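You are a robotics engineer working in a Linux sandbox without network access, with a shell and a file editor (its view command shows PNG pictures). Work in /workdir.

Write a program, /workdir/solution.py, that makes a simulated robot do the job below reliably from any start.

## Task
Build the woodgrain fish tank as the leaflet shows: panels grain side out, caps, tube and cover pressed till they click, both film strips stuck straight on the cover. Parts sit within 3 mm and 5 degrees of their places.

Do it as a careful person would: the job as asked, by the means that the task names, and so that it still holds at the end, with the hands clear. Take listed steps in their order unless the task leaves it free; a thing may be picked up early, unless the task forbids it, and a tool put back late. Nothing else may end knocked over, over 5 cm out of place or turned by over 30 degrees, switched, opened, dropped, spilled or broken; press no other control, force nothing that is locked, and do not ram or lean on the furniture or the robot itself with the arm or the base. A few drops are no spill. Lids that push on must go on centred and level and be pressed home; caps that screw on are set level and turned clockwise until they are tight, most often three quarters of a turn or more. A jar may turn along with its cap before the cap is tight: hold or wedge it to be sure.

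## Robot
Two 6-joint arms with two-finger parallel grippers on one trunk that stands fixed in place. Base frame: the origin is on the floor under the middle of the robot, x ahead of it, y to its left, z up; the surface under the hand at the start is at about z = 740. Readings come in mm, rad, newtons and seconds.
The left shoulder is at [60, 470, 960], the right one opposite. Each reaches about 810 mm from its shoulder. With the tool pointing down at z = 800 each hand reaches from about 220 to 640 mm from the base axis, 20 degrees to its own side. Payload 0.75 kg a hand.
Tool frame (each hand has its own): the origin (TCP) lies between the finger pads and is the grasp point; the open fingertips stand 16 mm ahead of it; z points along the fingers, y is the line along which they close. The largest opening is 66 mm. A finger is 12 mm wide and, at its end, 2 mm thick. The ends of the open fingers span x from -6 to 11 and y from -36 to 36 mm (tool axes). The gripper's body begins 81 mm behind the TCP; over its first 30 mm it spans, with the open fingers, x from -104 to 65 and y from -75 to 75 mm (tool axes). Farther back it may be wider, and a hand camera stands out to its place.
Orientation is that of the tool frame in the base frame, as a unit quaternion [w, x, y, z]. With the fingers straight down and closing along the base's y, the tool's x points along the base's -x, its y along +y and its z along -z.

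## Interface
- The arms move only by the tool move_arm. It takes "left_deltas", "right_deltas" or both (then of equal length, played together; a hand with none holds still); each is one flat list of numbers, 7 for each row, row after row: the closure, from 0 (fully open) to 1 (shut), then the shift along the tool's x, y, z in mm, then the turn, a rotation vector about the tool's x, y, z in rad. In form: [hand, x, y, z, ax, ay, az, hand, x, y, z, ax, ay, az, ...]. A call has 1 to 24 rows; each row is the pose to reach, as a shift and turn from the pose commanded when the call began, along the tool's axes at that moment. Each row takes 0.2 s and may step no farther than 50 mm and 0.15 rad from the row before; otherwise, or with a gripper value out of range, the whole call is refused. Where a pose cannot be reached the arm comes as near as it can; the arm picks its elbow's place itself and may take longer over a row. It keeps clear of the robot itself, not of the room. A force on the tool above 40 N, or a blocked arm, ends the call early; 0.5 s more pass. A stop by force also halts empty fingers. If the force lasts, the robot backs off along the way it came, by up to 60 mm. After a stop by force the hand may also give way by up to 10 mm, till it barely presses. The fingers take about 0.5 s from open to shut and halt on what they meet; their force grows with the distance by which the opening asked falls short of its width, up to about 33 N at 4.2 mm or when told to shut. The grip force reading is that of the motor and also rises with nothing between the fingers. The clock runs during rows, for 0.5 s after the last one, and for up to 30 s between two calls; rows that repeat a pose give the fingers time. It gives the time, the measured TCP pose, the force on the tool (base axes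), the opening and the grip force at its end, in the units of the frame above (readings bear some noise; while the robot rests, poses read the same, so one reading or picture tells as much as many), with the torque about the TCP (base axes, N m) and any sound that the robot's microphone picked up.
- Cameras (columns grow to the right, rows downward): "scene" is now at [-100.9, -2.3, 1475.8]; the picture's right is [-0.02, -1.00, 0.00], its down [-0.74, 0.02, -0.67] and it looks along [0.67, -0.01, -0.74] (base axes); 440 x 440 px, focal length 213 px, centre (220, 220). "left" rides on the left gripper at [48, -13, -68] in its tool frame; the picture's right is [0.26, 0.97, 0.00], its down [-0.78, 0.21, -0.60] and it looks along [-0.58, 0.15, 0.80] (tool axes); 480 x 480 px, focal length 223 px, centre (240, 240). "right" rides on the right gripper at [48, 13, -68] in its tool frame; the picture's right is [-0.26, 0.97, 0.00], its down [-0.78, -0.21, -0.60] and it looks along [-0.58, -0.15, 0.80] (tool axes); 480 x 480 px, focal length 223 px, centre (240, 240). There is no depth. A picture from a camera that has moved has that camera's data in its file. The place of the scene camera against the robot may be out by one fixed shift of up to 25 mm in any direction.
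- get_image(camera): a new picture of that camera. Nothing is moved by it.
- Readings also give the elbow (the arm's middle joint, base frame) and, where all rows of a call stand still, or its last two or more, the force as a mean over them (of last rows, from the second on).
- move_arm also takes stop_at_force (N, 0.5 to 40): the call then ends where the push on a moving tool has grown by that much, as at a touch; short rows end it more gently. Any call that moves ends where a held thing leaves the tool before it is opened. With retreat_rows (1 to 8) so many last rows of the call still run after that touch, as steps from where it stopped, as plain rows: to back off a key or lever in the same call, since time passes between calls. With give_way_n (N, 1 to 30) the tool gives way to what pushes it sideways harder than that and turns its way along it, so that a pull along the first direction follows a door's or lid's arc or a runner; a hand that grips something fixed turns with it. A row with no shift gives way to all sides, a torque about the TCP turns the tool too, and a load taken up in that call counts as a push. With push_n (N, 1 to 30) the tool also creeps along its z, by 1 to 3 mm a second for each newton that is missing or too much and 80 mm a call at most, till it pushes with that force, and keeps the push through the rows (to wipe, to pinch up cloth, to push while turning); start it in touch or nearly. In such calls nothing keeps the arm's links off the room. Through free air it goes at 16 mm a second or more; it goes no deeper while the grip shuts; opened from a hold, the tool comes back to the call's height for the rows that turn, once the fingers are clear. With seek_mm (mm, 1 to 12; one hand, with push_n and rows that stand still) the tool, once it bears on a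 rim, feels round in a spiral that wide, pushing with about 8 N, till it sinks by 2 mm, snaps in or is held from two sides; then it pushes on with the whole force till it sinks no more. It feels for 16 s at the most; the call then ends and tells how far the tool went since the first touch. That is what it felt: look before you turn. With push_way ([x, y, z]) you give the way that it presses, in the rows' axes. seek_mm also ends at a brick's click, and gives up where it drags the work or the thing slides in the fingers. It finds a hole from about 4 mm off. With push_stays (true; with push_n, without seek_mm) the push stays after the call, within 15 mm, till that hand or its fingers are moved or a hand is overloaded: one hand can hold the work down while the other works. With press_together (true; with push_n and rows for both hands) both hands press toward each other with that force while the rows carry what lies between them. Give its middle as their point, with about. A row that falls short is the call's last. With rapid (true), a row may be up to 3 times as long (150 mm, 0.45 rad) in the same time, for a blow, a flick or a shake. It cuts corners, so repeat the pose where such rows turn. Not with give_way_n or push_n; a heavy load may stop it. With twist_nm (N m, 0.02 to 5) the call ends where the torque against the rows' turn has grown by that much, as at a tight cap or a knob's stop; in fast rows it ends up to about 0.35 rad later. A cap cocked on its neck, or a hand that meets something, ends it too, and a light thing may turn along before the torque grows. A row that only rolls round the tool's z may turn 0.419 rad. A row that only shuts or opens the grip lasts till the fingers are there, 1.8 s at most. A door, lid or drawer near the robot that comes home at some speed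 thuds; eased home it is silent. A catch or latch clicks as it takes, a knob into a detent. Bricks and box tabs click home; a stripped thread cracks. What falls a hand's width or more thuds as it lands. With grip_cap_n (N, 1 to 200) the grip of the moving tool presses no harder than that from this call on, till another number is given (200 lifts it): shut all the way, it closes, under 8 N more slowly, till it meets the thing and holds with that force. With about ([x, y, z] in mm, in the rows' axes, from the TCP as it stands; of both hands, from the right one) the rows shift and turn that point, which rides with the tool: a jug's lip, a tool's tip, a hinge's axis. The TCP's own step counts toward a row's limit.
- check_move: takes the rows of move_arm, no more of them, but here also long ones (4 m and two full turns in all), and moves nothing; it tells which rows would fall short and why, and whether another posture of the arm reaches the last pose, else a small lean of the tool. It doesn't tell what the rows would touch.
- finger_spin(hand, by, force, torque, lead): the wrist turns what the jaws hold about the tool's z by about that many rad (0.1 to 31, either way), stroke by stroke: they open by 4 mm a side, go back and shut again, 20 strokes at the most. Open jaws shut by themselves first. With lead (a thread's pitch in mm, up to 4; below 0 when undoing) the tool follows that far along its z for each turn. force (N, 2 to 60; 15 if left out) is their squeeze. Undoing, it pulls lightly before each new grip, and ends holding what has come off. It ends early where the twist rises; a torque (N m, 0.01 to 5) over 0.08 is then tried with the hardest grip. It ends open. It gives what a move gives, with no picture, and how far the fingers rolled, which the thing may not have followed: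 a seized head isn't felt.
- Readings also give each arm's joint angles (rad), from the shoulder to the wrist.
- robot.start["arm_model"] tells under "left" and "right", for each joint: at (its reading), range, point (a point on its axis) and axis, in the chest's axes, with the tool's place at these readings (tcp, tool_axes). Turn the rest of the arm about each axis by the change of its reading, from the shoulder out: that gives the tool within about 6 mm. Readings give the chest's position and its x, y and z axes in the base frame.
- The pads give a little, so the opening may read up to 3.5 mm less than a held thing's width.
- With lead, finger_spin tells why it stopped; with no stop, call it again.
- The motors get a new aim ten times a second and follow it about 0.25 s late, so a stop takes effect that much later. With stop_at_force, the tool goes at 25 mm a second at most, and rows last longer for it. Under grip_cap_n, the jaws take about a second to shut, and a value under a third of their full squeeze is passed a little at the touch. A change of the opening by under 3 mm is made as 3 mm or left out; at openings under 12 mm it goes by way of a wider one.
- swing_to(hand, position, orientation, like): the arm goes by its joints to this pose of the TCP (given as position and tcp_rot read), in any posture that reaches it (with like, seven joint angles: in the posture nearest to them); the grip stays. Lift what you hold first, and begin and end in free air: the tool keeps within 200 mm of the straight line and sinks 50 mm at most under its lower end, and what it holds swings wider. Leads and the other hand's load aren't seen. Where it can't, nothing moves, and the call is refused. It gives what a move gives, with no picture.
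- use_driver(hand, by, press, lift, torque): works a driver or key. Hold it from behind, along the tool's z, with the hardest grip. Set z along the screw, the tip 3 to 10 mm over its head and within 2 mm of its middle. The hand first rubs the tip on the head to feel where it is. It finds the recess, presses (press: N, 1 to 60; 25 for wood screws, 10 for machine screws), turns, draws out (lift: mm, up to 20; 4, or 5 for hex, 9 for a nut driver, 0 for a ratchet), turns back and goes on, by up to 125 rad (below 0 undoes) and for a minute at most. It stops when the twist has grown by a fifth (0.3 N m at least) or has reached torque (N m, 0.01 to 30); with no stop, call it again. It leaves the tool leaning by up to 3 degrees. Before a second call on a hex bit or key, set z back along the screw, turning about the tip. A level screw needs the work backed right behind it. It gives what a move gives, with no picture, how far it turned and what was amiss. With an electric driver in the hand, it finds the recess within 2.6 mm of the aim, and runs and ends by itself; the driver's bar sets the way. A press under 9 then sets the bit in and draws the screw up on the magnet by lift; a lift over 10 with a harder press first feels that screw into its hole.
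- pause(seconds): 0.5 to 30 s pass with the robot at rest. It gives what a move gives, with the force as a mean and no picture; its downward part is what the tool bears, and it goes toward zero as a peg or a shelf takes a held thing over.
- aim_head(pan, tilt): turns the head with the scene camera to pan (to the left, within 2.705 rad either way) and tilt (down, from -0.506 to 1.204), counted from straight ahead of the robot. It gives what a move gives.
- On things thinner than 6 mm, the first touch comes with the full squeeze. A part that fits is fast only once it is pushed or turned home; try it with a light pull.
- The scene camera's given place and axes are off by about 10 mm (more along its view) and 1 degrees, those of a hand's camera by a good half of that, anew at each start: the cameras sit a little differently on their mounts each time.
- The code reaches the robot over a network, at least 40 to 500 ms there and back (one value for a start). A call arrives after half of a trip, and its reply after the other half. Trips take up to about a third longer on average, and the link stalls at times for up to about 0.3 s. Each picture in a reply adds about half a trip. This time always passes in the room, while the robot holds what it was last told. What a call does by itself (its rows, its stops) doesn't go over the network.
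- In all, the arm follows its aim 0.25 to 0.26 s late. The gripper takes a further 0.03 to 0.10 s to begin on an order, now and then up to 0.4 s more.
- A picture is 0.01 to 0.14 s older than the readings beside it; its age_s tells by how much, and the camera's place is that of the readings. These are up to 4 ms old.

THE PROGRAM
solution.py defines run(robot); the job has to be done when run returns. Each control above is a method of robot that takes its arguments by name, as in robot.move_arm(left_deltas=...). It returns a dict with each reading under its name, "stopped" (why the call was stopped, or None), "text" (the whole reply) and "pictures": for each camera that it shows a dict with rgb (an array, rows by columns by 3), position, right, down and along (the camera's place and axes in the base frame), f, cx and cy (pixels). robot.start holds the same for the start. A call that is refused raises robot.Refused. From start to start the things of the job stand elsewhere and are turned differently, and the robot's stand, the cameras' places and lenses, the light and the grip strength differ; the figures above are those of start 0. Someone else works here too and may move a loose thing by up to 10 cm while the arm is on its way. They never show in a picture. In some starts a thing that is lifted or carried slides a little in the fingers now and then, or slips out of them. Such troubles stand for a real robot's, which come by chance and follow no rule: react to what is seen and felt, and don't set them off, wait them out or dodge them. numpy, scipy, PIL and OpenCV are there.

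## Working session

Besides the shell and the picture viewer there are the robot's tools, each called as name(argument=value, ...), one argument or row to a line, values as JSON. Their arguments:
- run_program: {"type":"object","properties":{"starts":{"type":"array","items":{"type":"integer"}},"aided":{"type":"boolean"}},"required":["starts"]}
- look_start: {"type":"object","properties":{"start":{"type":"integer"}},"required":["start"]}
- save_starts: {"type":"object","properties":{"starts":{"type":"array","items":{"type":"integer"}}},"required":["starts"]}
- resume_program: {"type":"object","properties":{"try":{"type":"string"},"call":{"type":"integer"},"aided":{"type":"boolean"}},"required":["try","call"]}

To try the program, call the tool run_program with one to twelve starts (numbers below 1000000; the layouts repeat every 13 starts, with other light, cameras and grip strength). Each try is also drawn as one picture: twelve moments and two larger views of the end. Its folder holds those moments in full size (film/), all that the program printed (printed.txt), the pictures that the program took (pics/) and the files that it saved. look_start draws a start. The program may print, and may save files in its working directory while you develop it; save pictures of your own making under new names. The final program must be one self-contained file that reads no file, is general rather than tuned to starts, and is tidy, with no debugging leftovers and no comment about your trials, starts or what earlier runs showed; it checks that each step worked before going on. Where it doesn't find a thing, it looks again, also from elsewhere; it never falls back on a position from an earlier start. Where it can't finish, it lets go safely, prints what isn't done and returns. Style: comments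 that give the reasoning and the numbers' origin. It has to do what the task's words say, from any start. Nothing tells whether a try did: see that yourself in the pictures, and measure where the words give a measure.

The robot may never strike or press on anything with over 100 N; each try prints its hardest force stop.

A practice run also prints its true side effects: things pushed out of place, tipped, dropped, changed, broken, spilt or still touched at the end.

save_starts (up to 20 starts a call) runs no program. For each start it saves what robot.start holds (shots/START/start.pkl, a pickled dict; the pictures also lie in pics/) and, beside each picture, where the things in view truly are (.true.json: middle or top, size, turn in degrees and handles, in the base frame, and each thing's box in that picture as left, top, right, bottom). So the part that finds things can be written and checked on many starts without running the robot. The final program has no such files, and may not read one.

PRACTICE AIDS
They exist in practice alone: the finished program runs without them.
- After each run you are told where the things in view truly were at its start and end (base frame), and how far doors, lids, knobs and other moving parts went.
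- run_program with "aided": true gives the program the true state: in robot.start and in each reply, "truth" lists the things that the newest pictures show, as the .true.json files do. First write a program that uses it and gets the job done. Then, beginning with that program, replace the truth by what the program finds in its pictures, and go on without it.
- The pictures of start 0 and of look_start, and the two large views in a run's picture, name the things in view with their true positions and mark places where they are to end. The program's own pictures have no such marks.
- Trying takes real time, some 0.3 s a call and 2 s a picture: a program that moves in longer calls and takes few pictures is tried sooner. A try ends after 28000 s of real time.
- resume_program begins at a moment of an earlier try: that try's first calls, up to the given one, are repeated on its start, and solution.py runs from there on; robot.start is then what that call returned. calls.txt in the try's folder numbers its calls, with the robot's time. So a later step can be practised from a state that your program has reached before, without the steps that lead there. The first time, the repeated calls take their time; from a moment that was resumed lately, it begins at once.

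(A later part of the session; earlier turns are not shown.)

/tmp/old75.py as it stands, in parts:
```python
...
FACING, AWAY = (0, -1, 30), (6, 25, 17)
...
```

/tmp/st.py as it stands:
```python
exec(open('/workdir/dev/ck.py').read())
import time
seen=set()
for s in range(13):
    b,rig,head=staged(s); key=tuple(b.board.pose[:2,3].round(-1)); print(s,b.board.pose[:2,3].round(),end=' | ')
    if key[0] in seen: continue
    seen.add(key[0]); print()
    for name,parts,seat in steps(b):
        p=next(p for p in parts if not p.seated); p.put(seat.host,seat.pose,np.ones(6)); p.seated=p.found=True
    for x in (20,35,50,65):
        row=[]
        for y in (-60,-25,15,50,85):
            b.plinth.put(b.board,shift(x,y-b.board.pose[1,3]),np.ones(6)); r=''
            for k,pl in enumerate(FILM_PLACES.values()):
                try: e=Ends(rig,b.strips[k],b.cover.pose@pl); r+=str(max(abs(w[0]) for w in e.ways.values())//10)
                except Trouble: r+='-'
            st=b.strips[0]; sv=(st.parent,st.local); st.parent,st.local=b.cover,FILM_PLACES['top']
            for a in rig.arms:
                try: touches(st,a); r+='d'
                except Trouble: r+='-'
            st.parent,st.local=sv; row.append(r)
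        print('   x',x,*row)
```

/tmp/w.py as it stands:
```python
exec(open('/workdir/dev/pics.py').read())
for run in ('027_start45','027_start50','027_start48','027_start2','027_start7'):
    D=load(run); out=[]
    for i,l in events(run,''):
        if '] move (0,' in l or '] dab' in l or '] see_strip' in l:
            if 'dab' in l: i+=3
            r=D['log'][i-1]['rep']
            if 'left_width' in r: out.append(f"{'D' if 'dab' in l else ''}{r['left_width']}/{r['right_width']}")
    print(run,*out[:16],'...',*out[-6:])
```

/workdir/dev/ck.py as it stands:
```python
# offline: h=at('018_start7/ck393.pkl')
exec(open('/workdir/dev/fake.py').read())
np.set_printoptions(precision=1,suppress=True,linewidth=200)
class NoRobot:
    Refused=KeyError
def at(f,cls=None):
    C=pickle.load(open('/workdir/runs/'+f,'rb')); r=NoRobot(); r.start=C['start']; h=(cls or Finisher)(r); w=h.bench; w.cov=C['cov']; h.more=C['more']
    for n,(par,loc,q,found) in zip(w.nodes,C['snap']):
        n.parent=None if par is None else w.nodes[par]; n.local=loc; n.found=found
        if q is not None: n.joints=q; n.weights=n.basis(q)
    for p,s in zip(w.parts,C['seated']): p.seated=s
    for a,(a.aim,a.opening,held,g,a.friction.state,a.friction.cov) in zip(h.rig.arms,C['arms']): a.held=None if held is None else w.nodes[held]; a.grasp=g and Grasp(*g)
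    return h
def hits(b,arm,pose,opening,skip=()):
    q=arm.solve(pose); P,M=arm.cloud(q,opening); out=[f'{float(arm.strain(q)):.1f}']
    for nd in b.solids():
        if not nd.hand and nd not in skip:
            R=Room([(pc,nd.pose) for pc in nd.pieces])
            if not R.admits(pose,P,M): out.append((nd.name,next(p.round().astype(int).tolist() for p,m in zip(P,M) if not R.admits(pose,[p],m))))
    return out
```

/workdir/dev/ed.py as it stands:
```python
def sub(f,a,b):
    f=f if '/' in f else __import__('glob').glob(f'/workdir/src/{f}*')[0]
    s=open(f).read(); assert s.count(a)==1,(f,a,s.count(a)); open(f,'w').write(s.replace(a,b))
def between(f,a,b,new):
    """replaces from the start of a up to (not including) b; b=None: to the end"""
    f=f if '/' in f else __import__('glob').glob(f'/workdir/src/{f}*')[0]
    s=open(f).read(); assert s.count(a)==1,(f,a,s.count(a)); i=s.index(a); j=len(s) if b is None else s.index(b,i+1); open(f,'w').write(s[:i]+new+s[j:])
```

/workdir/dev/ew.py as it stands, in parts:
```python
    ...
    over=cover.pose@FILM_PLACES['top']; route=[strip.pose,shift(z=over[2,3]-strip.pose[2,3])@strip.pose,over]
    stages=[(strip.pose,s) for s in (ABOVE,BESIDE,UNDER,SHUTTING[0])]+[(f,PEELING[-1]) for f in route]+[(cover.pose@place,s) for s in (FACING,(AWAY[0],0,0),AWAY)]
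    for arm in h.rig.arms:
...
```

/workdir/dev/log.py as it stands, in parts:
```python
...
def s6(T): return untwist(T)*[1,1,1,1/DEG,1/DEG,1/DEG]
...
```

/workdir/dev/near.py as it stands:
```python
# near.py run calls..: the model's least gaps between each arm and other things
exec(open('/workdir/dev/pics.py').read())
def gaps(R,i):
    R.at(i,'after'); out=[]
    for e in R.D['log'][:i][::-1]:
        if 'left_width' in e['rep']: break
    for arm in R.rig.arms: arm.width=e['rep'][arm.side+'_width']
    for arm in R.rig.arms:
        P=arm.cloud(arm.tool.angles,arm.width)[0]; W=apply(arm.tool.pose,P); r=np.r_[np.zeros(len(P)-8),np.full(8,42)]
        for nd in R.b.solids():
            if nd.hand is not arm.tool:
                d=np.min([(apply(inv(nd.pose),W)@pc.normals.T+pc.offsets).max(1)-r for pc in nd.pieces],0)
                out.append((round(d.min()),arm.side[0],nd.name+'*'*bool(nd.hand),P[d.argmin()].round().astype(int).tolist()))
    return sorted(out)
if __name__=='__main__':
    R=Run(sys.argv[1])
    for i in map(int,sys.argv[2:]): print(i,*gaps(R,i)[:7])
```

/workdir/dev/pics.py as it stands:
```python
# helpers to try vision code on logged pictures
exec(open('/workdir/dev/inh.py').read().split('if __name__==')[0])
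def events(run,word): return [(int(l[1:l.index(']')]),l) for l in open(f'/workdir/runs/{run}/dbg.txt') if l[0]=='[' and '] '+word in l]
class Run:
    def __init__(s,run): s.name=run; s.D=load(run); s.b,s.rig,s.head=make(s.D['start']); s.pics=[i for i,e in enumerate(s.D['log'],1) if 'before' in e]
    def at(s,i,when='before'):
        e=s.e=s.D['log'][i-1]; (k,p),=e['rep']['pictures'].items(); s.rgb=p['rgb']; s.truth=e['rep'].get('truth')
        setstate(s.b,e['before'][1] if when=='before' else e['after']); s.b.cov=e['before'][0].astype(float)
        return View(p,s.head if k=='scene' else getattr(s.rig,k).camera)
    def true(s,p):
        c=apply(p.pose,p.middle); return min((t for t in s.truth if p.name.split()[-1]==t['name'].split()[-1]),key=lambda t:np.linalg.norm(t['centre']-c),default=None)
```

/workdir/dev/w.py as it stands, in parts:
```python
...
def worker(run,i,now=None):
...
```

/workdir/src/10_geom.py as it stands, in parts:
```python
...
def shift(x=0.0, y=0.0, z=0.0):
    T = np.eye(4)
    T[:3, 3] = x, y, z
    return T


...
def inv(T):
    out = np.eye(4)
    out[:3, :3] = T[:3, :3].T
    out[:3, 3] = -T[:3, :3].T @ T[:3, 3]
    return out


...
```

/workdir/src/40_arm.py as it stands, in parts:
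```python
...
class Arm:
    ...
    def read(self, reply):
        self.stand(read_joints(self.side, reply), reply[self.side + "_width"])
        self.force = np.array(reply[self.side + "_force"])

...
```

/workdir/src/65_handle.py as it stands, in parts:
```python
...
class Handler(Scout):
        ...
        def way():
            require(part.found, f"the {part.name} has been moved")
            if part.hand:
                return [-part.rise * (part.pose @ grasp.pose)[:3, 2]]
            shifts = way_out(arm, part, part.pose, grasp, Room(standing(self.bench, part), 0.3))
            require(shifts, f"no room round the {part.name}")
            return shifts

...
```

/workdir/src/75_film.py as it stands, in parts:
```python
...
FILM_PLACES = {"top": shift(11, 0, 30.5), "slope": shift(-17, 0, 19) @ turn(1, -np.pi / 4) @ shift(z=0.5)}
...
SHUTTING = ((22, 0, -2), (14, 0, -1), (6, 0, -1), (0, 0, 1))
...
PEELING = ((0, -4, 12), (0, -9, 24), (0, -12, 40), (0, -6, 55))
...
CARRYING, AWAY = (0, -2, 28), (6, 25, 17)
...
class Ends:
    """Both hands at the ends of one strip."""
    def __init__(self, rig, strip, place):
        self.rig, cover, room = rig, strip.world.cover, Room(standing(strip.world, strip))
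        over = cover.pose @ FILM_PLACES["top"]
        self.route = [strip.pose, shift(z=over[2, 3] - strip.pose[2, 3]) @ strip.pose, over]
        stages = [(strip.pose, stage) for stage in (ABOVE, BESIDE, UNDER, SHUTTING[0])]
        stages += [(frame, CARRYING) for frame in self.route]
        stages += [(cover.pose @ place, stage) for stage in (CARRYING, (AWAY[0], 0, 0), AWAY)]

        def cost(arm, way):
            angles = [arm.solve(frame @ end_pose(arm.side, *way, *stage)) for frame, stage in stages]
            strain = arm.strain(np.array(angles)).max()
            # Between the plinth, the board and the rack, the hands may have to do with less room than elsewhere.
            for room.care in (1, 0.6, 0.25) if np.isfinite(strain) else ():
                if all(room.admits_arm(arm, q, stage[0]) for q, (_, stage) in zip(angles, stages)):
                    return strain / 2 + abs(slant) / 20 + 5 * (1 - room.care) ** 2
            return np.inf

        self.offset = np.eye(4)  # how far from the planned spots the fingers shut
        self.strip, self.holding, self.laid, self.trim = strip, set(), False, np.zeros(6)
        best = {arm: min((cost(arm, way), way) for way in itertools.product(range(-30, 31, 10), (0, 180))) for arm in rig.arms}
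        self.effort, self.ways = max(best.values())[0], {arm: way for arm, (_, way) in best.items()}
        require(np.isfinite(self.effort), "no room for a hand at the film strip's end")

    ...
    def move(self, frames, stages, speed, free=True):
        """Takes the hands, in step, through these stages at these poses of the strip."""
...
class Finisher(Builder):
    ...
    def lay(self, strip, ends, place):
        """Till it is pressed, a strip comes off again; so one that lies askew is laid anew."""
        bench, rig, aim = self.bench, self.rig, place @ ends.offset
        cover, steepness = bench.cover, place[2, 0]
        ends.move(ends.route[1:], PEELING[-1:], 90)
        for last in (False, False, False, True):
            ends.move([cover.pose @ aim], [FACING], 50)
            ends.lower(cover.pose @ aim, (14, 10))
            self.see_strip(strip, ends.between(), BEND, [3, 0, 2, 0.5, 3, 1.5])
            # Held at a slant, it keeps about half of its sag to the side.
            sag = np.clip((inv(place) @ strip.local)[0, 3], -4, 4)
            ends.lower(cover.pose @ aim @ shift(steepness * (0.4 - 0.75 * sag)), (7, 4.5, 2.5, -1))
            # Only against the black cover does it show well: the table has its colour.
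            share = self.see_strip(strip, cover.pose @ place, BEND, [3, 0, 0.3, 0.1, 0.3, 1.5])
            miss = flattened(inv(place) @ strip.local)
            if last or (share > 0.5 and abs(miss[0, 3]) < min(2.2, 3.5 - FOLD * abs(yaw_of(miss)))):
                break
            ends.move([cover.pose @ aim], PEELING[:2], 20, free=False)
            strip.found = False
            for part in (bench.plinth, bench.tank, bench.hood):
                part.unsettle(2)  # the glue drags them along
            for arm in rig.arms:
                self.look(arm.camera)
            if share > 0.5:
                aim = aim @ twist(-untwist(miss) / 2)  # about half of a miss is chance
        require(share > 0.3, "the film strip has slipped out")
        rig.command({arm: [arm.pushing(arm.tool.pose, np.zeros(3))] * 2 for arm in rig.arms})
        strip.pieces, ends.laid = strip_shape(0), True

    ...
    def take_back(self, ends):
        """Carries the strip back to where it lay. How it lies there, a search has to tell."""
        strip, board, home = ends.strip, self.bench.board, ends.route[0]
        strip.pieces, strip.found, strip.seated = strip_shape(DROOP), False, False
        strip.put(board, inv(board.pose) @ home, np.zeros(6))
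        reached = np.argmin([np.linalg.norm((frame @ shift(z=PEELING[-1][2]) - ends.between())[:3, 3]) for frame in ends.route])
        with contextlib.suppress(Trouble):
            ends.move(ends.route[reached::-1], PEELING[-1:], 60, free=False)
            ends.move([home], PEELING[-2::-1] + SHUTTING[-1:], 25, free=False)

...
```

```bash
cd /workdir && cat > /tmp/e.py <<'EOF'
exec(open('/workdir/dev/ed.py').read())
sub('75','abs(slant) / 20 + 5 *','abs(way[0]) / 20 + way[1] / 360 + 5 *')
sub('75','[FACING], 50','[CARRYING], 50')
sub('75','ends.move(ends.route[1:], PEELING[-1:], 90)','ends.move(ends.route[1:], [CARRYING], 90)')
sub('75','(frame @ shift(z=PEELING[-1][2]) - ends','(frame @ shift(z=CARRYING[2]) - ends')
sub('75','ends.move(ends.route[reached::-1], PEELING[-1:], 60, free=False)','ends.move(ends.route[reached::-1], [CARRYING], 60, free=False)')
sub('75','ends.move([home], PEELING[-2::-1] + SHUTTING[-1:], 25, free=False)','ends.move([home], PEELING[1::-1] + SHUTTING[-1:], 25, free=False)')
sub('/workdir/dev/ew.py','[(f,PEELING[-1]) for f in route]','[(f,CARRYING) for f in route]')
sub('/workdir/dev/ew.py','(FACING,','(CARRYING,')
EOF
python3 /tmp/e.py && diff /tmp/old75.py src/75_film.py; cat dev/w.py; cat dev/dry.py
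```

```text
18c18,19
< FACING, AWAY = (0, -1, 30), (6, 25, 17)
---
> # Carried, it sags by 12 mm. Much higher over the cover, the left wrist would come to its limit.
> CARRYING, AWAY = (0, -2, 28), (6, 25, 17)
36,37c37,38
<         stages += [(frame, PEELING[-1]) for frame in self.route]
<         stages += [(cover.pose @ place, stage) for stage in (FACING, (AWAY[0], 0, 0), AWAY)]
---
>         stages += [(frame, CARRYING) for frame in self.route]
>         stages += [(cover.pose @ place, stage) for stage in (CARRYING, (AWAY[0], 0, 0), AWAY)]
41,42c42,46
<             if all(room.admits_arm(arm, q, stage[0]) for q, (_, stage) in zip(angles, stages)):
<                 return arm.strain(np.array(angles)).max() + abs(way[0]) / 20 + way[1] / 360
---
>             strain = arm.strain(np.array(angles)).max()
>             # Between the plinth, the board and the rack, the hands may have to do with less room than elsewhere.
>             for room.care in (1, 0.6, 0.25) if np.isfinite(strain) else ():
>                 if all(room.admits_arm(arm, q, stage[0]) for q, (_, stage) in zip(angles, stages)):
>                     return strain / 2 + abs(way[0]) / 20 + way[1] / 360 + 5 * (1 - room.care) ** 2
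159c163
<         ends.move(ends.route[1:], PEELING[-1:], 90)
---
>         ends.move(ends.route[1:], [CARRYING], 90)
161c165
<             ends.move([cover.pose @ aim], [FACING], 50)
---
>             ends.move([cover.pose @ aim], [CARRYING], 50)
196c200
<         reached = np.argmin([np.linalg.norm((frame @ shift(z=PEELING[-1][2]) - ends.between())[:3, 3]) for frame in ends.route])
---
>         reached = np.argmin([np.linalg.norm((frame @ shift(z=CARRYING[2]) - ends.between())[:3, 3]) for frame in ends.route])
198,199c202,203
<             ends.move(ends.route[reached::-1], PEELING[-1:], 60, free=False)
<             ends.move([home], PEELING[-2::-1] + SHUTTING[-1:], 25, free=False)
---
>             ends.move(ends.route[reached::-1], [CARRYING], 60, free=False)
>             ends.move([home], PEELING[1::-1] + SHUTTING[-1:], 25, free=False)
# a dry worker in the state after a logged picture
exec(open('/workdir/dev/near.py').read().split("if __name__")[0])
def worker(run,i,now=None):
    R=Run(run); R.at(max(p for p in R.pics if p<=i),'after'); h=Worker.__new__(Worker); h.bench,h.rig,h.head,h.R=R.b,R.rig,R.head,R
    h.lenses={a:View(R.D['start']['pictures'][a.side],a.camera) for a in R.rig.arms}
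    e=next(e for e in R.D['log'][:now or i][::-1] if 'left_width' in e['rep'])
    for a in R.rig.arms:
        a.read(e['rep']); a.aim=a.tool.joints
        for p in R.b.parts:
            if p.parent is a.tool: a.held=p; a.grasp=min(p.grasps,key=lambda g:np.abs(g.pose-inv(p.local)).sum())
    for p in R.b.parts: p.seated=p is not R.b.plinth and p.rides_on(R.b.plinth)
    return h
def why(h,arm,q,opening=None):
    P,M=arm.cloud(q,opening or arm.width); W=apply(arm.pose_at(q),P); out=[]
    for nd in h.bench.solids():
        if nd.hand is not arm.tool:
            f=lambda W:np.min([(apply(inv(nd.pose),W)@pc.normals.T+pc.offsets).max(1) for pc in nd.pieces],0)
            d=f(W)-M; out.append((round(d.min(),1),nd.name,P[d.argmin()].round().astype(int).tolist()))
            if arm.held: out.append((round(f(apply(arm.pose_at(q)@arm.held.local,arm.held.skin)).min(),1),nd.name,'held'))
    return [(float(a),b,c) for a,b,c in sorted(out,key=lambda o:o[0])[:3]]
# the real planner with ideal motion and perfect knowledge
exec(open('/workdir/dev/ck.py').read())
import time,types
EV=[]
def follow(s,paths,*a,**k):
    for arm,p in paths.items():
        if not np.isfinite(arm.strain(np.array(p))).all(): EV.append('!limit')
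        arm.stand(arm.reading_for(p[-1]),arm.width); arm.aim=arm.tool.joints
    return True
def command(s,tracks,**k):
    for arm in tracks: arm.stand(arm.tool.joints,max(arm.opening,arm.grasp.width if arm.held else 0))
    return True
Rig.follow,Rig.command=follow,command; Arm.feels=lambda s,g: True
Scout.look=lambda s,c: types.SimpleNamespace(supports=collections.defaultdict(lambda:(1,50)))
def press(s,a,most): s.rig.clicks+=most==36; most==36 and EV.append(f"P{a.side[0]}{np.degrees(np.arccos(-a.tool.pose[2,2])):.0f}")
Builder.press=press
def see_strip(s,strip,pose,bend,sig): strip.pieces,strip.found,strip.seated=strip_shape(bend),True,True; strip.put(s.bench.cover,inv(s.bench.cover.pose)@pose,sig); return True
Finisher.see_strip=see_strip
def tr(n,f):
    g=getattr(Finisher,n)
    def w(*a,**k):
        EV.append(f(*a)); r=g(*a,**k)
        for x in a[0].rig.arms: command(None,[x])
        return r
    setattr(Finisher,n,w)
tr('pick',lambda s,p,a,g:p.name.split()[-1][:3]+a.side[0].upper()); tr('slide',lambda s,p,l:'slide'); tr('hand_over',lambda *a:'>ho'); tr('set_down',lambda *a:'>set'); tr('peel',lambda *a:'film')
def ti(s,*a): Exception.__init__(s,*a); EV.append(f'!{a[0]}')
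Trouble.__init__=ti
def dry(layout):
    b,rig,head=staged(layout); r=NoRobot(); r.start=rig.robot.start; h=Worker(r); h.bench,h.rig,h.head=b,rig,head
    h.lenses={a:View(r.start['pictures'][a.side],a.camera) for a in rig.arms}
    for a in rig.arms:
        b.cov[a.tool.states,a.tool.states]*=0.01; a.aim=PARK; a.adrift=False
    EV.clear(); return h
Scout.search=lambda s,*a: None
Ends.lower=lambda s,f,hs: s.move([f],[(0,0,hs[-1])],20)
```

```bash
cd /workdir && cat src/40_arm.py src/25_parts.py
```

```text
# ----------------------------------------------------------------------------
# Moving the arms. Paths are lists of true joint angles; the errors of the
# readings and the joints' friction are added on the way to the command.
# ----------------------------------------------------------------------------

class Trouble(Exception):
    """A step went wrong in a way that a new look and a new plan may mend."""


def require(condition, complaint):
    if not condition:
        raise Trouble(complaint)


class Friction:
    """A joint stops short of its command by a bias (its load) plus half its dead band,
    signed by the way it came. A filter per joint learns both as the arm moves."""

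    # Command less reading, in rad, for a stretched arm; the shoulder's shrinks with its load.
    TYPICAL = np.array([[0, 2.5], [-25, 21], [-5, 4], [0, 2], [-2.5, 2], [0, 2]]) * 1e-3
    SCATTER = 0.0025

    def __init__(self):
        self.state = self.TYPICAL.copy()
        self.drift = np.array([np.diag([0.002, 0.08 * half]) ** 2 for half in self.TYPICAL[:, 1]])
        self.cov = 9 * self.drift

    @staticmethod
    def load(q):
        lever = UPPER_ARM[2] * np.sin(q[1]) + UPPER_ARM[0] * np.cos(q[1]) + FOREARM * np.sin(q[1] + q[2])
        return np.array([1, 0.25 + lever / 700, 1, 1, 1, 1])

    def lag(self, q, way=0):
        return (self.state[:, 0] + way * self.state[:, 1]) * self.load(q)

    def learn(self, q, lag, way, travel):
        self.cov += self.drift * min(travel + 0.03, 1.0)
        for j in np.flatnonzero(way):
            h = np.array([1, way[j]]) * self.load(q)[j]
            gain = self.cov[j] @ h / (h @ self.cov[j] @ h + self.SCATTER ** 2)
            self.state[j] += gain * (lag[j] - h @ self.state[j])
            self.cov[j] -= np.outer(gain, h @ self.cov[j])


OPEN, ROW_TIME = 66.0, 0.2
# The joints' ranges less a margin, cut short where the elbow or the wrist would come straight.
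LIMITS = np.array([[-1.0, 2.0], [-1.0, 1.2], [0.45, 2.7], [-2.9, 2.9], [0.25, 2.12], [-2.97, 2.97]])
STIFFNESS = np.array([100, 350, 350, 60, 115, 30])  # N m / rad: read torque against command less reading
PARK = np.array([-0.35, -0.3, 1.9, 0, 1.54, 0])  # high up at the side, out of the scene camera's way


@functools.lru_cache(None)
def hand_points(side, opening):
    """Points all over a hand, and the room that each needs: none at the fingertips, 6 mm at the palm."""
    # Behind its pad a finger looks set back, but it bumps into things as if it were flat.
    fingers = [skin(finger_shape(sign)[:2], 4) * [1, depth, 1] + [0, sign * opening / 2, 0] for sign in (1, -1) for depth in (0, 1)]
    roots = [skin(finger_shape(sign)[2:], 10) + [0, sign * opening / 2, 0] for sign in (1, -1)]
    points = np.vstack([*fingers, *roots, skin(palm_shape(side), 13)])
    points = points[np.unique(points // 2, axis=0, return_index=True)[1]]
    return points, np.minimum(0.08 * (16 - points[:, 2]), 6)


class Arm:
    def __init__(self, world, side):
        self.side, self.tool, self.friction = side, Tool(world, side), Friction()
        # The mount as the task gives it: 15 degrees round the tool, leaning in by 36.7 degrees.
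        mount = turn(2, -15 * DEG * SIDE[side]) @ shift(49.2, 0, -68) @ turn(1, -36.7 * DEG) @ turn(2, 90 * DEG)
        self.camera = Node(world, side, self.tool, mount)
        self.camera.doubt([4, 4, 5, 0.5, 0.5, 0.5])
        self.fingers = [Fixture(world, "finger", self.tool, pieces=finger_shape(sign)) for sign in (1, -1)]
        self.limbs = [*self.fingers, Fixture(world, "palm", self.tool, pieces=palm_shape(side)),
                      Fixture(world, "forearm", self.tool, pieces=forearm_shape())]
        self.aim, self.opening, self.width, self.force = None, OPEN, OPEN, np.zeros(3)
        self.held = self.grasp = None
        self.adrift = True  # the commanded pose, from which rows count, isn't known exactly

    def limb_frames(self, angles, opening):
        forearm = shift(z=-HAND) @ turn(2, SIDE[self.side] * angles[5]) @ turn(1, -angles[4])
        return [shift(y=opening / 2), shift(y=-opening / 2), np.eye(4), forearm]

    def stand(self, joints, width):
        self.tool.moved_to(joints)
        self.width = width
        for limb, frame in zip(self.limbs, self.limb_frames(joints, width)):
            limb.local = frame

    def read(self, reply):
        self.stand(read_joints(self.side, reply), reply[self.side + "_width"])
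        self.force = np.array(reply[self.side + "_force"])

    def feels(self, grasp):
        """Whether the shut fingers stand at the grasp's width; the pads give by up to 3.5 mm."""
        return max(grasp.width - 4.5, 0.3) < self.width < grasp.width + 2.5

    def pieces(self, angles, opening):
        pose = self.pose_at(angles)
        return [(piece, pose @ frame) for limb, frame in zip(self.limbs, self.limb_frames(angles, opening))
                for piece in limb.pieces]

    def cloud(self, angles, opening):
        """The hand and forearm as points with margins, in the tool's frame."""
        points, margins = hand_points(self.side, round(opening))
        bone = apply(self.limb_frames(angles, opening)[3], np.outer(np.linspace(0, -FOREARM, 8), EZ))
        return np.vstack([points, bone]), np.r_[margins, np.full(len(bone), 50)]

    def strain(self, angles):
        """Grows as a joint nears its limit, and is infinite beyond."""
        readings = angles - self.tool.local[:6]
        room = np.minimum(readings - LIMITS[:, 0], LIMITS[:, 1] - readings)
        return np.where((room > 0).all(-1), 2 * np.exp(-room / 0.12).sum(-1), np.inf)

    def eased(self, angles):
        return np.clip(angles, *(LIMITS + [0.05, -0.05]).T + self.tool.local[:6])

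    def solve(self, pose):
        return inverse(self.side, inv(self.tool.origin) @ pose)

    def pose_at(self, angles):
        return self.tool.origin @ forward(self.side, angles)

    def line(self, *goals, steps=0):
        """The path of straight moves through these poses, each in so many steps or as many as it needs."""
        poses = []
        for start, goal in zip((self.tool.pose, *goals), goals):
            way = untwist(inv(start) @ goal)
            count = steps or int(max(np.linalg.norm(way[:3]) / 8, np.linalg.norm(way[3:]) / 0.08)) + 1
            poses += [start @ twist(way * (i + 1) / count) for i in range(count)]
        return list(self.solve(np.array(poses)))

    def reading_for(self, angles):
        return angles - self.tool.basis(angles - self.tool.local[:6]) @ self.tool.local

    def pushing(self, pose, force):
        """The command that bends the joints' springs so far that the hand, held at the pose, exerts the force."""
        q = self.reading_for(self.solve(pose))
        torques = force @ jacobian(self.side, q, apply(forward(self.side, q), TIP))[:3] / 1000
        return q + self.friction.lag(q, np.clip(torques / 0.2, -1, 1)) + torques / STIFFNESS

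    def rows(self, commands):
        origin = inv(forward(self.side, self.aim))
        return [float(value) for q in commands
                for value in (1 - self.opening / OPEN, *untwist(origin @ forward(self.side, q)))]


def strides(side, path):
    """The length of each step of a path. A radian of the hand's turn, or of any joint's,
    counts as 340 mm, as the limits for a row (50 mm, 0.15 rad) have it."""
    poses = [forward(side, q) for q in path]
    steps = np.array([untwist(inv(a) @ b) for a, b in zip(poses, poses[1:])])
    turns = np.maximum(np.linalg.norm(steps[:, 3:], axis=1), np.abs(np.diff(path, axis=0)).max(1))
    return np.maximum(np.linalg.norm(steps[:, :3], axis=1), 340 * turns) + 1e-6


def resample(path, places, ticks):
    return np.stack([np.interp(ticks, places, column) for column in path.T], 1)


class Rig:
    """The robot's two arms."""

    def __init__(self, robot, world):
        self.robot, self.clicks = robot, 0
        self.arms = self.left, self.right = [Arm(world, side) for side in SIDE]
        self.take(robot.start)

    def other(self, arm):
        return self.right if arm is self.left else self.left

    def take(self, reply):
        for arm in self.arms:
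            arm.read(reply)
        self.clicks += bool(re.search("heard:.*(snap|click)", reply["text"]))
        return reply

    def swing(self, arm, angles):
        """The one move to an absolute pose; after it the commanded pose is known."""
        pose = forward(arm.side, angles)
        self.take(self.robot.swing_to(hand=arm.side, position=pose[:3, 3].tolist(),
                                      orientation=np.roll(Rotation.from_matrix(pose[:3, :3]).as_quat(), 1).tolist(),
                                      like=np.insert(angles, 2, 0).tolist()))
        arm.aim, arm.adrift = angles, False

    def command(self, tracks, **options):
        """Plays equally long lists of commanded joint angles, with rows put in where a step
        is too long for one. Tells whether they ran to their end."""
        tracks = {arm: np.array([arm.aim, *track]) for arm, track in tracks.items()}
        splits = np.max([strides(arm.side, track) for arm, track in tracks.items()], 0) // 47 + 1
        ticks = np.concatenate([i + np.arange(1, n + 1) / n for i, n in enumerate(splits)])
        for first in range(0, len(ticks), 24):
            batch = {arm: resample(track, np.arange(len(track)), ticks[first:first + 24]) for arm, track in tracks.items()}
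            rows = {arm.side + "_deltas": arm.rows(track) for arm, track in batch.items()}
            reply = self.take(self.robot.move_arm(**rows, **options))
            cut_short = reply["stopped"] or "out of reach" in reply["text"]
            for arm, track in batch.items():
                arm.aim, arm.adrift = (arm.tool.joints, True) if cut_short else (track[-1], arm.adrift)
            if cut_short:
                return False
        return True

    def follow(self, paths, speed=210.0, free=True, **options):
        """Moves arms along their paths, point by point together (mm/s). `free` says that they touch nothing.

        The last command is held for two rows while the joints catch up, and then put in the
        middle of the dead band, where they stay put instead of creeping on."""
        paths = {arm: np.array([arm.tool.angles, *path]) for arm, path in paths.items()}
        places = np.r_[0, np.cumsum(np.max([strides(arm.side, path) for arm, path in paths.items()], 0))]
        count = int(places[-1] / (ROW_TIME * speed)) + 1
        tracks, wanted = {}, {}
        for arm, path in paths.items():
            angles = resample(path, places, np.linspace(0, places[-1], count + 1))
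            wanted[arm] = np.array([arm.reading_for(q) for q in angles])
            ways = np.clip(np.diff(wanted[arm], axis=0) * count / 0.001, -1, 1)
            track = [q + arm.friction.lag(q, way) for q, way in zip(wanted[arm][1:], ways)]
            tracks[arm] = track + [track[-1]] * 2 + [wanted[arm][-1] + arm.friction.lag(wanted[arm][-1])]
        done = self.command(tracks, **options)
        if done and free:
            for arm, q in wanted.items():
                way = np.sign(q[-1] - q[-2]) * (np.abs(q[-1] - q[-2]) * count > Friction.SCATTER)
                arm.friction.learn(q[-1], tracks[arm][-2] - arm.tool.joints, way, np.abs(q[-1] - q[0]).max())
        return done

    def grip(self, openings, **options):
        if any(arm.opening != opening for arm, opening in openings.items()):
            for arm, opening in openings.items():
                arm.opening = opening
            self.command({arm: [arm.aim] * 4 for arm in openings}, **options)


# A thing's frame: the origin under its middle, x away from the robot and y to the
# left when it stands as in the leaflet. Outer sizes are the kit's and the task's;
# the details were measured in close pictures.

def finger_shape(sign):
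    """A finger, from its gripping face. The pad can't be seen, and the root only hides things."""
    blade = [(x, y, 13.5) for x in (-0.4, 9.9) for y in (0.1, 0.4)]
    blade += [(-22, 5.9, -48.1), (-22, 25, -48.1), (19.5, 6.2, -36.1), (19.5, 23.3, -36.1)]
    root = [(x, y, z) for x, z in ((19, -34), (26, -42), (28, -50), (25, -58), (-23, -45), (-25, -90), (18, -90))
            for y in (4.5, 24.5 if z > -40 else 29)]
    return [Piece(np.array(blade) * [1, sign, 1], "dark side"),
            box(span(6), (0, 2 * sign), (0, 16), "unknown", glass=True),
            Piece(np.array(root) * [1, sign, 1], "unknown", edges=False)]


def palm_shape(side):
    """The fingers' rail, the motor, the block on the back, the camera and the wrist."""
    blocks = (((-30, 29), span(75), (-118, -81)), ((-27, 30), span(20), (-165, -118)),
              ((-104, -27), span(42), (-152, -100)), ((38, 65), span(12, -14 * SIDE[side]), (-88, -63)))
    return [box(*block, "unknown", edges=False) for block in blocks] + [
        lathe([(38, -235), (38, -160)], "unknown", sides=8, edges=False)]


def forearm_shape():
    """From the wrist back to the elbow."""
    return [lathe([(42, -FOREARM), (42, 0)], "unknown", sides=8, edges=False)]


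BOARD = np.array([170.0, 430.0])  # half sizes of the green board
TABLE = -9.0  # the table's top, from the board's


def board_shape():
    return [box(span(BOARD[0]), span(BOARD[1]), (TABLE, 0), lit("board", "table"), creases=True)]


def table_shape():
    """The table, as far as it matters round the board."""
    return [box((-190, 430), (-600, 520), (-50, TABLE), "table", edges=False)]


def platform_shape():
    """What the arms stand on, in the base frame; check_move refuses poses up to x = 182 and z = 836."""
    return [box((-300, 195), span(700), (600, 850), "unknown", glass=True)]


def leaflet_shape():
    """It leans on its stand like a tent."""
    return [Piece([(x, y, z) for x, z in ((-96, 0), (0, 265), (96, 0)) for y in span(210)], "print", edges=False)]


RACK_SLOTS = (-57, -19, 19, 57)


def rack_shape():
    return [box(span(72), span(50), (0, 8), "wood", edges=False)] + [
        box(span(2.5, x + side), span(50), (8, 18), "wood", edges=False) for x in RACK_SLOTS for side in (-5, 5)]


def block_shape():
    return [box(span(40), span(60), (0, 23.5), "unknown", edges=False)]


def rest_shape():
    return [box(span(18), span(50), (0, 8), "wood", edges=False)] + [
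        box(span(4, x), span(4, y), (8, 25), "wood", edges=False) for x in (-13, 13) for y in (-44, 44)]


FOLD, TAB = 66.0, 22.0  # where a film strip's end bends, and its length from there
DROOP = -6.5  # degrees by which the ends are bent where they overhang the block


def strip_shape(bend):
    """Its grained face. The ends are bent up by so many degrees."""
    end = apply(shift(y=FOLD) @ turn(0, bend * DEG), list(itertools.product(span(13.5), (0, TAB), (0.2, 0.5))))
    return [box(span(13.5), span(FOLD), (0.2, 0.5), "grain"), Piece(end, "grain"), Piece(end * [1, -1, 1], "grain")]


def panel_shape(length):
    """The grain faces -x."""
    def paint(normal):
        return "pale" if normal[2] > 0.5 else "grain side" if normal[0] < -0.5 else "pale side"
    return [box(span(2), span(length / 2), (0, 40), paint, creases=True)]


POSTS = [(67.5 * sx, 107.5 * sy) for sx in (1, -1) for sy in (1, -1)]
FLOOR, POST_TOP = 8.0, 48.0


def plinth_shape():
    """A floor and four posts, each with a peg and with two grooves, 6 mm wide and deep."""
    pieces = [box(span(75), span(115), (0, FLOOR), BLACK, 1.0)]
    for x, y in POSTS:
        for xs, ys in ((span(6), span(6)), ((-6, -3), (-12, 6)), ((3, 6), (-12, 6)),
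                       ((-12, 6), (-6, -3)), ((-12, 6), (3, 6))):
            pieces.append(box(x + np.sign(x) * np.array(xs), y + np.sign(y) * np.array(ys),
                              (FLOOR - 1, POST_TOP), BLACK, 1.0))
        pieces.append(lathe([(2.9, 47), (2.9, 55), (2, 56)], BLACK, shift(x, y), 12))
    return pieces


def tank_shape():
    """Only the black rim shows reliably; the glass is there to be kept clear of."""
    walls = [wall for s in (-1, 1) for wall in (((s * 60, s * 57), span(100)), (span(60), (s * 100, s * 97)))]
    return ([box(*wall, (110, 120), "dark side") for wall in walls]
            + [box(*wall, (0, 110), "unknown", glass=True) for wall in walls])


HANDLE, PADS, LAMP = -30.0, 30.0, 35.0  # their places behind the hood's middle


def hood_shape():
    """Lip, plate, handle and reflector; at each end a pad for the cover, a socket and a clip."""
    pieces = [box(span(56), span(96), (0, 5), "dark side", edges=False),
              box(span(62), span(102), (4.2, 9), BLACK, 1.2),
              box(span(5.8, HANDLE), span(21.8), (8, 26.7), BLACK, 1.0),
              box(span(16, PADS), span(66), (8, 9.3), "silver")]
    for s in (-1, 1):
        pieces += [box(span(24, PADS), (s * 69, s * 92), (9, 13), "dark", edges=False),
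                   box(span(11, LAMP), (s * 69, s * 78), (12, 31), lit("white", "unknown"), 0.5)]
        pieces += [box(span(2.5, LAMP + x), span(3, s * 58), (8, 25), "unknown", edges=False) for x in span(10.5)]
    return pieces


def cover_shape():
    outline = ((28, 0), (28, 30), (-6, 30), (-28, 8), (-28, 0))
    return [Piece([(x, y, z) for x, z in outline for y in span(95)], BLACK, creases=True)]


def tube_shape():
    """Its origin is the middle of its axis."""
    return [lathe([(radius, first), (radius, last)], paint, turn(0, np.pi / 2), 24)
            for radius, first, last, paint in ((7.75, -58, 58, "white"), (8, 58, 68, "unknown"), (8, -68, -58, "unknown"))]


def cap_shape():
    dome = [(7.6 * np.cos(a), 12 + 7.2 * np.sin(a)) for a in np.array([0, 20, 40, 60, 80]) * DEG]
    return [lathe([(7.1, 0), (7.6, 0.5), *dome], "gold")]
```

```bash
cd /workdir && python3 dev/st.py 034; ls -d */034* 034* 2>/dev/null | head -3; cat dev/st.py dev/fs.py dev/d.sh
```

```text
57 | cap@161:7p,2,2p | cap@237:7p,3,2p | !the cap needed a closer look@271 | !missed the cap@282 | !the cap needed a closer look@295 | !the cap has turned in the fingers@336 | >> 6 (right hand): the held thing left the tool; the commanded@356 | !stopped on the way@356 | !the cap has turned in the fingers@386 | >> 3 (right hand): the held thing left the tool; the commanded@404 | !stopped on the way@404 | cap@429:8p,7p,7p,7p,7p,2,1p,0p | hood@499:4p,1,1p,1p | !no room for a hand at the film str@655
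61 | cap@149:4p,1p | cap@196:3p,2p | cap@227:4p,2p | cap@268:8p,8p,2,2p | hood@325:2p,3,2p,3p | cover@387:1p,1,0p | !no room for a hand at the film str@484
68 | lost strip@134 | lost panel@167 | lost strip@235 | !the cap has turned in the fingers@255 | cap@273:4p,1p | cap@316:6p,3,3p | cap@346:8p,2,2p,2p | !the cap won't click@387 | lost cap@394 | lost cap@396 | lost cap@399 | !the cap needed a closer look@399 | cap@438:8p,3,3p,1p | hood@508:3p,1,1p,1p | cover@586:4p,1,0p | !no room for a hand at the film str@682 | !no hand can take it there@682 | !no room for a hand at the film str@682 | !no hand can take it there@682 | !no room for a hand at the film str@682 | !no hand can take it there@682 | !no room for a hand at the film str@682 | !no hand can take it there@682 | !no room for a hand at the film str@682 | !no hand can take it there@682 | !no room for a hand at the film str@682 | !no hand can take it there@682
69 | lost plinth@45 | !the plinth has been moved@45 | cap@184:8p,2,2p | cap@214:8p,8p,2,2p,1p | cap@249:4p,2p | cap@291:4p,2p | hood@362:3p,2,2p,2p | cover@445:1p,1,1p | lost strip@513 | lost strip@514
71 | >>None | the left wrist leant on something, up to 9 N@70 | >>None | the left wrist leant on something, up to 7 N@72 | cap@180:8p,2,2p | cap@209:3p,1p | cap@252:2p,2p | !the cap needed a closer look@283 | cap@292:8p,8p,2,2p,2p | hood@385:2p,1,2p,2p | cover@449:1p,0,0p
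77 | lost plinth@31 | !the plinth has been moved@31 | cap@226:10p,4,3p,2p | cap@276:3p,2p | hood@377:1p,1,1p,1p | cover@470:0p,0,0p
79 | !the long panel won't go home@86 | cap@219:7p,2,2p | cap@250:2p,2p | >> 5 (right hand): the held thing left the tool; the commanded@373 | !stopped on the way@373 | hood@398:2p,2,2p,2p
86 | cap@188:8p,2,2p,2p | cap@263:4p,1p | cap@306:8p,2,2p | hood@360:2p,1,2p,2p | !no room for a hand at the film str@525
runs/034_start57
runs/034_start61
runs/034_start68
# st.py prefix: per run, the heights seen in each insertion (with pushes between), troubles and losses
import sys,glob,re
for f in sorted(glob.glob(f'/workdir/runs/{sys.argv[1]}*/dbg.txt'),key=lambda f:int(re.search(r'start(\d+)',f)[1])):
    out=[]; name=''; H=[]; n=0
    def flush():
        global H
        hs=[h for h in H if h!='p']
        if len(hs)>(1 if name in('cap','tube','cover') else 3): out.append(f'{name}@{n}:'+re.sub('(,p)+','p',','.join(H[:24])))
        H=[]
    for l in open(f):
        w=l.split()
        if len(w)<2 or l[0]!='[': continue
        if w[1] in('insert','SEATED','TROUBLE'): flush(); n=w[0][1:-1]
        if w[1]=='plan_route': name=w[2]
        elif w[1]=='height': H.append(str(round(float(w[2]))))
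        elif w[1]=='push': H.append('p')
        elif w[1]=='TROUBLE':
            t='!'+' '.join(w[2:])[:34]
            if not out or not out[-1].startswith(t): out.append(t+'@'+n)
        elif w[1]=='>>' and 'heard: snap' not in l: out.append('>>'+' '.join(w[2:])[:90].replace('stopped in row','').replace('the force on the tool passed its limit','force')[:60]+'@'+w[0][1:-1])
        elif w[1]=='see_strip' and (w[2]=='False'): out.append('nostrip@'+w[0][1:-1])
        elif 'LOST' in l: out.append('lost '+','.join(re.findall(r'(\w+)\(LOST',l))+'@'+w[0][1:-1])
    print(re.search(r'start(\d+)',f)[1],'|',' | '.join(out))
# fs.py prefix...: final true offsets of the strips on the cover (across, along, up, yaw) and what the program saw
exec(open('/workdir/dev/replay.py').read())
import glob,re
for f in [f for a in sys.argv[1:] for f in sorted(glob.glob(f'/workdir/runs/{a}*'))]:
    run=os.path.basename(f)
    if not os.path.exists(f+'/log.pkl'): continue
    D=load(run); T=[l['rep']['truth'] for l in D['log'] if l['name']=='get_image' and l['rep'].get('truth')]
    tr=next((t for t in T[::-1] if any('cover' in x['name'] for x in t) and any('strip' in x['name'] and x['centre'][2]>880 for x in t)),None)
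    if not tr: continue
    c=next(x for x in tr if 'cover' in x['name']); R=turn(2,(c['yaw']+90)*DEG)[:3,:3]; out=[]
    for s in sorted([x for x in tr if 'strip' in x['name'] and x['centre'][2]>880],key=lambda x:-x['centre'][2]):
        d=R.T@np.subtract(s['centre'],c['centre'])+[0,0,15]; P=FILM_PLACES['top' if d[0]>-3 else 'slope'] if 'FILM_PLACES' in globals() else (shift(11,0,30.5) if d[0]>-3 else shift(-17,0,19)@turn(1,-np.pi/4)@shift(z=.5))
        out.append(f"{apply(inv(P),d)} {(s['yaw']-c['yaw']+45)%90-45:.0f}")
    L=open(f+'/dbg.txt').read().split('\n'); seen=[re.sub(r' +',' ',a.split('[')[2]).split()[:2] for a,b in zip(L,L[1:]+['']) if 'see_strip' in a]
    S=[l for l in L if 'see_strip' in l or '=====' in l]; seen=[a.split('[')[2].split()[:2] for a,b in zip(S,S[1:]) if 'see_strip' in a and '=====' in b and 'press_film' not in b]
    print(run,*out,'seen',*[','.join(s) for s in seen])
#!/bin/bash
# d.sh run [first call] [last call]: the debug log, shortened
awk -v a=${2:-0} -v b=${3:-99999} '/^\[/{n=substr($1,2)+0} n>=a && n<=b' /workdir/runs/$1/dbg.txt | grep -v '^ \|checkpoint\|^$' | sed 's/finger\* [0-9./]* \?//g; s/  */ /g' | cut -c1-190
```

```bash
cd /workdir && cat > dev/ew2.py <<'EOF'
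import sys
_a=sys.argv[1:]
exec(open('/workdir/dev/w.py').read())
for arg in _a:
    run,i,pl=arg.split(':'); h=worker(run,int(i)); b=h.bench; place=FILM_PLACES[pl]
    strip=next(s for s in b.strips if s.found and not s.seated)
    print(arg,'strip',s6(inv(b.board.pose)@strip.pose),'cover',s6(inv(b.board.pose)@b.cover.pose))
    try: e=Ends(h.rig,strip,place); print('  ',round(e.effort,2),list(e.ways.values()))
    except Trouble as t: print('  ',t)
EOF
python3 dev/ew2.py 034_start68:682:slope 034_start61:484:slope 034_start86:525:slope 034_start57:655:slope; grep ===== runs/034_start{61,86,57}/dbg.txt | grep film
```

```text
034_start68:682:slope strip [-79.5   0.1  23.6  -0.2  -0.7  -0.1] cover [ 44.5  -4.5 132.3  -0.2  -0.8  -3.4]
   1.41 [(0, 180), (-10, 0)]
034_start61:484:slope strip [-80.3   1.4  24.   -0.   -0.    0. ] cover [ 65.3  11.8 132.9   0.3  -0.1  -3.4]
   0.96 [(0, 0), (0, 0)]
034_start86:525:slope strip [-80.4   1.1  24.    0.1  -0.    0.1] cover [ 50.  -15.5 132.5   0.2  -0.3  -0. ]
   1.36 [(0, 180), (-10, 0)]
034_start57:655:slope strip [-79.7   0.8  24.1  -0.1  -0.1   0. ] cover [ 60.   -7.  132.3   0.2  -0.3   0.1]
   0.65 [(0, 0), (0, 0)]
runs/034_start61/dbg.txt:[410] ===== 15 lay_film  clock None
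runs/034_start61/dbg.txt:[452] ===== 16 press_film  clock 917.5
runs/034_start61/dbg.txt:[483] ===== 17 lay_film  clock None
runs/034_start61/dbg.txt:[1394] ===== 18 press_film  clock 3639.3
runs/034_start86/dbg.txt:[453] ===== 15 lay_film  clock None
runs/034_start86/dbg.txt:[493] ===== 16 press_film  clock 913.9
runs/034_start86/dbg.txt:[524] ===== 17 lay_film  clock None
runs/034_start86/dbg.txt:[618] ===== 18 press_film  clock 1209.2
runs/034_start57/dbg.txt:[584] ===== 15 lay_film  clock None
runs/034_start57/dbg.txt:[623] ===== 16 press_film  clock 1582.3
runs/034_start57/dbg.txt:[654] ===== 17 lay_film  clock None
runs/034_start57/dbg.txt:[711] ===== 18 press_film  clock 1818.0
```

```bash
cd /workdir && cat src/45_bench.py
```

```text
# ----------------------------------------------------------------------------
# The kit: how each part can lie and be gripped, and where it belongs.
# ----------------------------------------------------------------------------

# The tool's pose on the part, the width gripped, the opening to come with, and a penalty.
Grasp = collections.namedtuple("Grasp", "pose width opening penalty")

TILTS = np.arange(-60, 61, 7.5) * DEG
# The corners of a fingertip (pad and blade) and the spot of the pad that does the holding.
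TIP_CORNERS, TIP = np.array([[-6, 0, 16], [6, 0, 16], [11, 0, 13.5]]), np.array([0, 0, 9.0])


def pinches(point, closing, width, play, penalty=0.0, down=-EZ):
    """Grasps at every tilt about the closing line and with the hand either way round.
    The pads lie over the point, and the fingertips reach just as far down as it."""
    grasps = []
    for sign, tilt in itertools.product((1, -1), TILTS):
        pose = np.eye(4)
        pose[:3, :3] = np.column_stack([np.cross(sign * closing, down), sign * closing, down])
        pose = pose @ turn(1, tilt)
        reach = ((TIP_CORNERS - TIP) @ pose[:3, :3].T @ down).max()
        pose[:3, 3] = point - reach * down - pose[:3, :3] @ TIP
        grasps.append(Grasp(pose, width, min(width + 2 * play, OPEN), penalty + 0.6 * tilt ** 2))
    return grasps


def turned(rest, first, last, step=5):
    return [turn(2, yaw * DEG) @ rest for yaw in range(first, last, step)]


ANY_WAY, EITHER_END = turned(np.eye(4), 0, 360), turned(np.eye(4), -90, 90)


class Part(Node):
    """A loose thing. `rests` are the poses in which it can lie on a flat top; lifted by `rise`,
    it is clear of its holder or seat, and an empty hand is clear of it. `presses` are the ways
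    to bear on its top. One that doesn't stand would fall over or roll if it were set down."""

    def __init__(self, world, name, pieces, rests, grasps=(), presses=(), rise=45.0, stands=True):
        super().__init__(world, name, world.board, pieces=pieces)
        self.rests, self.grasps, self.presses, self.rise, self.stands = rests, grasps, presses, rise, stands
        corners = np.vstack([piece.points for piece in pieces])
        self.middle, self.radius = (corners.min(0) + corners.max(0)) / 2, np.linalg.norm(np.ptp(corners, axis=0)) / 2
        self.small, self.skin = self.radius < 50, skin(pieces, max(self.radius / 25, 3))
        self.found = self.sought = self.inspected = self.seated = False
        self.balked = 0  # how often it wouldn't go home since it was last gripped

    @property
    def group(self):
        """The part and all that is built on it."""
        return [part for part in self.world.parts if part.rides_on(self)]

    def mark(self, found):
        for part in self.group:
            part.found, part.sought = found, False

    def tire_of(self, used):
        """Makes a grasp and its likes dearer, so that a second try doesn't fail as the first did."""
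        self.grasps, self.presses = (
            [g._replace(penalty=g.penalty + (np.abs((g.pose - used.pose) * [60, 60, 60, 1]).max() < 10)) for g in grasps]
            for grasps in (self.grasps, self.presses))

    def unsettle(self, mm):
        """It may have slid by about so much: between the pads, or on what it stands on."""
        if self.hand:
            self.doubt(mm * np.array([1, 0.1, 1, 0.2, 2, 0.2]), inv(self.local) @ shift(*TIP))
        else:
            self.doubt(mm * np.array([1, 1, 0.1, 0.05, 0.05, 0.5]), inv(self.pose) @ shift(*self.pose[:3, 3]))


def make_panel(world, length):
    # By its faces anywhere along the top; one that lies flat, across its edges.
    places = np.arange(-90, 91, 15.0)
    places = places[np.abs(places) < length / 2 - 10]
    grasps = [g for y in places for g in pinches([0, y, 19], EX, 4, 6, (y / 60) ** 2)]
    grasps += [g for y in places[::2] for s in (-1, 1) for g in pinches([1.5 * s, y, 20], EZ, 40, 8, 3, s * EX)]
    rests = [rest for s in (-1, 1) for rest in turned(shift(z=2) @ turn(1, s * np.pi / 2) @ shift(z=-20), -90, 90)]
    name = "long panel" if length > 150 else "short panel"
    return Part(world, name, panel_shape(length), rests, grasps, rise=62, stands=False)


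def make_cap(world):
    ways = [turn(2, a)[:3, 0] for a in np.arange(0, 180, 15) * DEG]
    grasps = [g for closing in ways for g in pinches([0, 0, 2], closing, 15, 5)]
    # Where room is short, it is taken higher up and with less play.
    grasps += [g for closing in ways for g in pinches([0, 0, 5], closing, 15, 3, 1.5)]
    # One that lies on its side, with its x down, is taken by its sides or else from end to end.
    for down, closing in (turn(2, roll * DEG)[:3, :2].T for roll in (0, -20, 20)):
        grasps += pinches(2.5 * down + 7 * EZ, closing, 15, 3, 0.5 + abs(down[1]), down)
    grasps += pinches([5, 0, 9.6], EZ, 19, 5, 2, EX)
    rests = [np.eye(4), *turned(shift(-9, 0, 7.6) @ turn(1, np.pi / 2), 0, 360, 45)]
    # Fingertips 9 mm apart straddle the dome 6 mm from its centre. Their ends have to be level, or they slip off.
    presses = [Grasp(shift(z=12) @ pose @ shift(z=-6 - TIP_CORNERS[0, 2]), 0, 9, (lean / 20) ** 2)
               for lean in range(-24, 25, 8) for pose in turned(turn(0, np.pi + lean * DEG), 0, 360, 20)]
    return Part(world, "cap", cap_shape(), rests, grasps, presses)


def make_tube(world):
    # Its seat is at the end of the arms' reach, so the hand may also lean round it toward the robot.
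    grasps = [g for lean in (0, 15) for closing, _, up in [turn(1, -lean * DEG)[:3, :3].T] for y in range(-30, 31, 15)
              for g in pinches(y * EY - (6.5 - lean / 15) * up, closing, 15, 6, (y / 30) ** 2 + lean / 40, -up)]
    return Part(world, "tube", tube_shape(), turned(shift(z=8), -90, 90), grasps, pinches([0, 0, 6.5], EX, 0, 4.5), stands=False)


SIGHTS = 14  # the filter keeps track of where so many past pictures were taken from


class Bench(World):
    """The green board and all that stands on or round it."""

    def __init__(self):
        super().__init__()
        self.board = Node(self, "board", pieces=board_shape())
        self.viewpoints = itertools.cycle([Node(self, "viewpoint") for _ in range(SIGHTS)])
        self.platform = Fixture(self, "platform", pieces=platform_shape())
        self.table = Fixture(self, "table", self.board, pieces=table_shape())
        self.rack = Fixture(self, "rack", self.board, shift(-68, 280), rack_shape())
        self.block = Fixture(self, "block", self.board, shift(-107.5, 0), block_shape())
        self.rest = Fixture(self, "rest", self.board, shift(-110, -300), rest_shape())

        self.plinth = Part(self, "plinth", plinth_shape(), EITHER_END, [
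            g for x, y in POSTS for closing in (EX, EY)
            for g in pinches([x, y, 24] - 3 * np.sign([x, y, 0]) * closing, closing, 18, 8)])
        self.panels = [make_panel(self, length) for length in (121, 121, 201, 201)]
        self.caps = [make_cap(self) for _ in POSTS]
        self.tank = Part(self, "tank", tank_shape(), EITHER_END,
                         [g for x in span(58.5) for g in pinches([x, 0, 92], EX, 3, 9)], rise=75)
        self.hood = Part(self, "hood", hood_shape(), ANY_WAY,
                         pinches([HANDLE, 0, 11], EX, 12, 7) + pinches([HANDLE, 0, 11], EY, 44, 8, 1.0))
        self.tube = make_tube(self)
        self.cover = Part(self, "cover", cover_shape(), ANY_WAY,
                          [g for y in range(-45, 46, 15) for g in pinches([0, y, 1.5], EX, 56, 5, (y / 30) ** 2)],
                          [g for pose in turned(np.eye(4), 0, 180, 45) for g in pinches([4, 0, 30], pose[:3, 0], 0, 4.5)])
        self.strips = [Part(self, "film strip", strip_shape(DROOP), turned(shift(z=24.5), -90, 90)) for _ in range(2)]
        self.leaflet = Part(self, "leaflet", leaflet_shape(), turned(np.eye(4), -40, 41))
        # Of things of one colour the larger comes first, as the smaller would fit into its outline.
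        self.parts = [self.leaflet, self.plinth, self.hood, self.cover, self.tank,
                      *self.panels[::-1], *self.strips, self.tube, *self.caps]

        # What lies in a holder is first expected there; the panels lean 5 degrees in their slots.
        homes = [(panel, self.rack, shift(x, 0, 8) @ turn(1, -5 * DEG), [1, 2, 0.3, 0.1, 2, 0.3])
                 for panel, x in zip(self.panels, RACK_SLOTS)]
        homes += [(strip, self.block, shift(x, 0, 24.5), [1, 1, 0.5, 0.1, 0.1, 0.5])
                  for strip, x in zip(self.strips, span(27.5))]
        homes += [(self.tube, self.rest, shift(z=19), [1, 2, 0.5, 0.1, 0, 0.3])]
        for part, holder, local, sigmas in homes:
            part.put(holder, local, sigmas)
            part.found = True

    def bodies(self):
        return [self.board] + [part for part in self.parts if part.found]

    def floor(self, x, y):
        """The height of the broad top or post, if any, on which a small thing would come to lie."""
        height, plinth_tops = ground(x, y), [(self.plinth, which) for which in (0, 1, 7, 13, 19)]
        for body, which in ((self.rack, 0), (self.block, 0), *plinth_tops, (self.hood, 1)):
            if body.found:
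                slab, frame = body.pieces[which], inv(self.board.pose) @ body.pose
                low, high = slab.points.min(0), slab.points.max(0)
                places = apply(inv(frame), np.stack([x, y, height], -1))
                over = ((places > low) & (places < high))[..., :2].all(-1)
                height = np.where(over, height + high[2] - places[..., 2], height)
        return height


def ground(x, y):
    """The height of the board, or of the table beside it."""
    return np.where((np.abs(x) < BOARD[0]) & (np.abs(y) < BOARD[1]), 0.0, TABLE)
```

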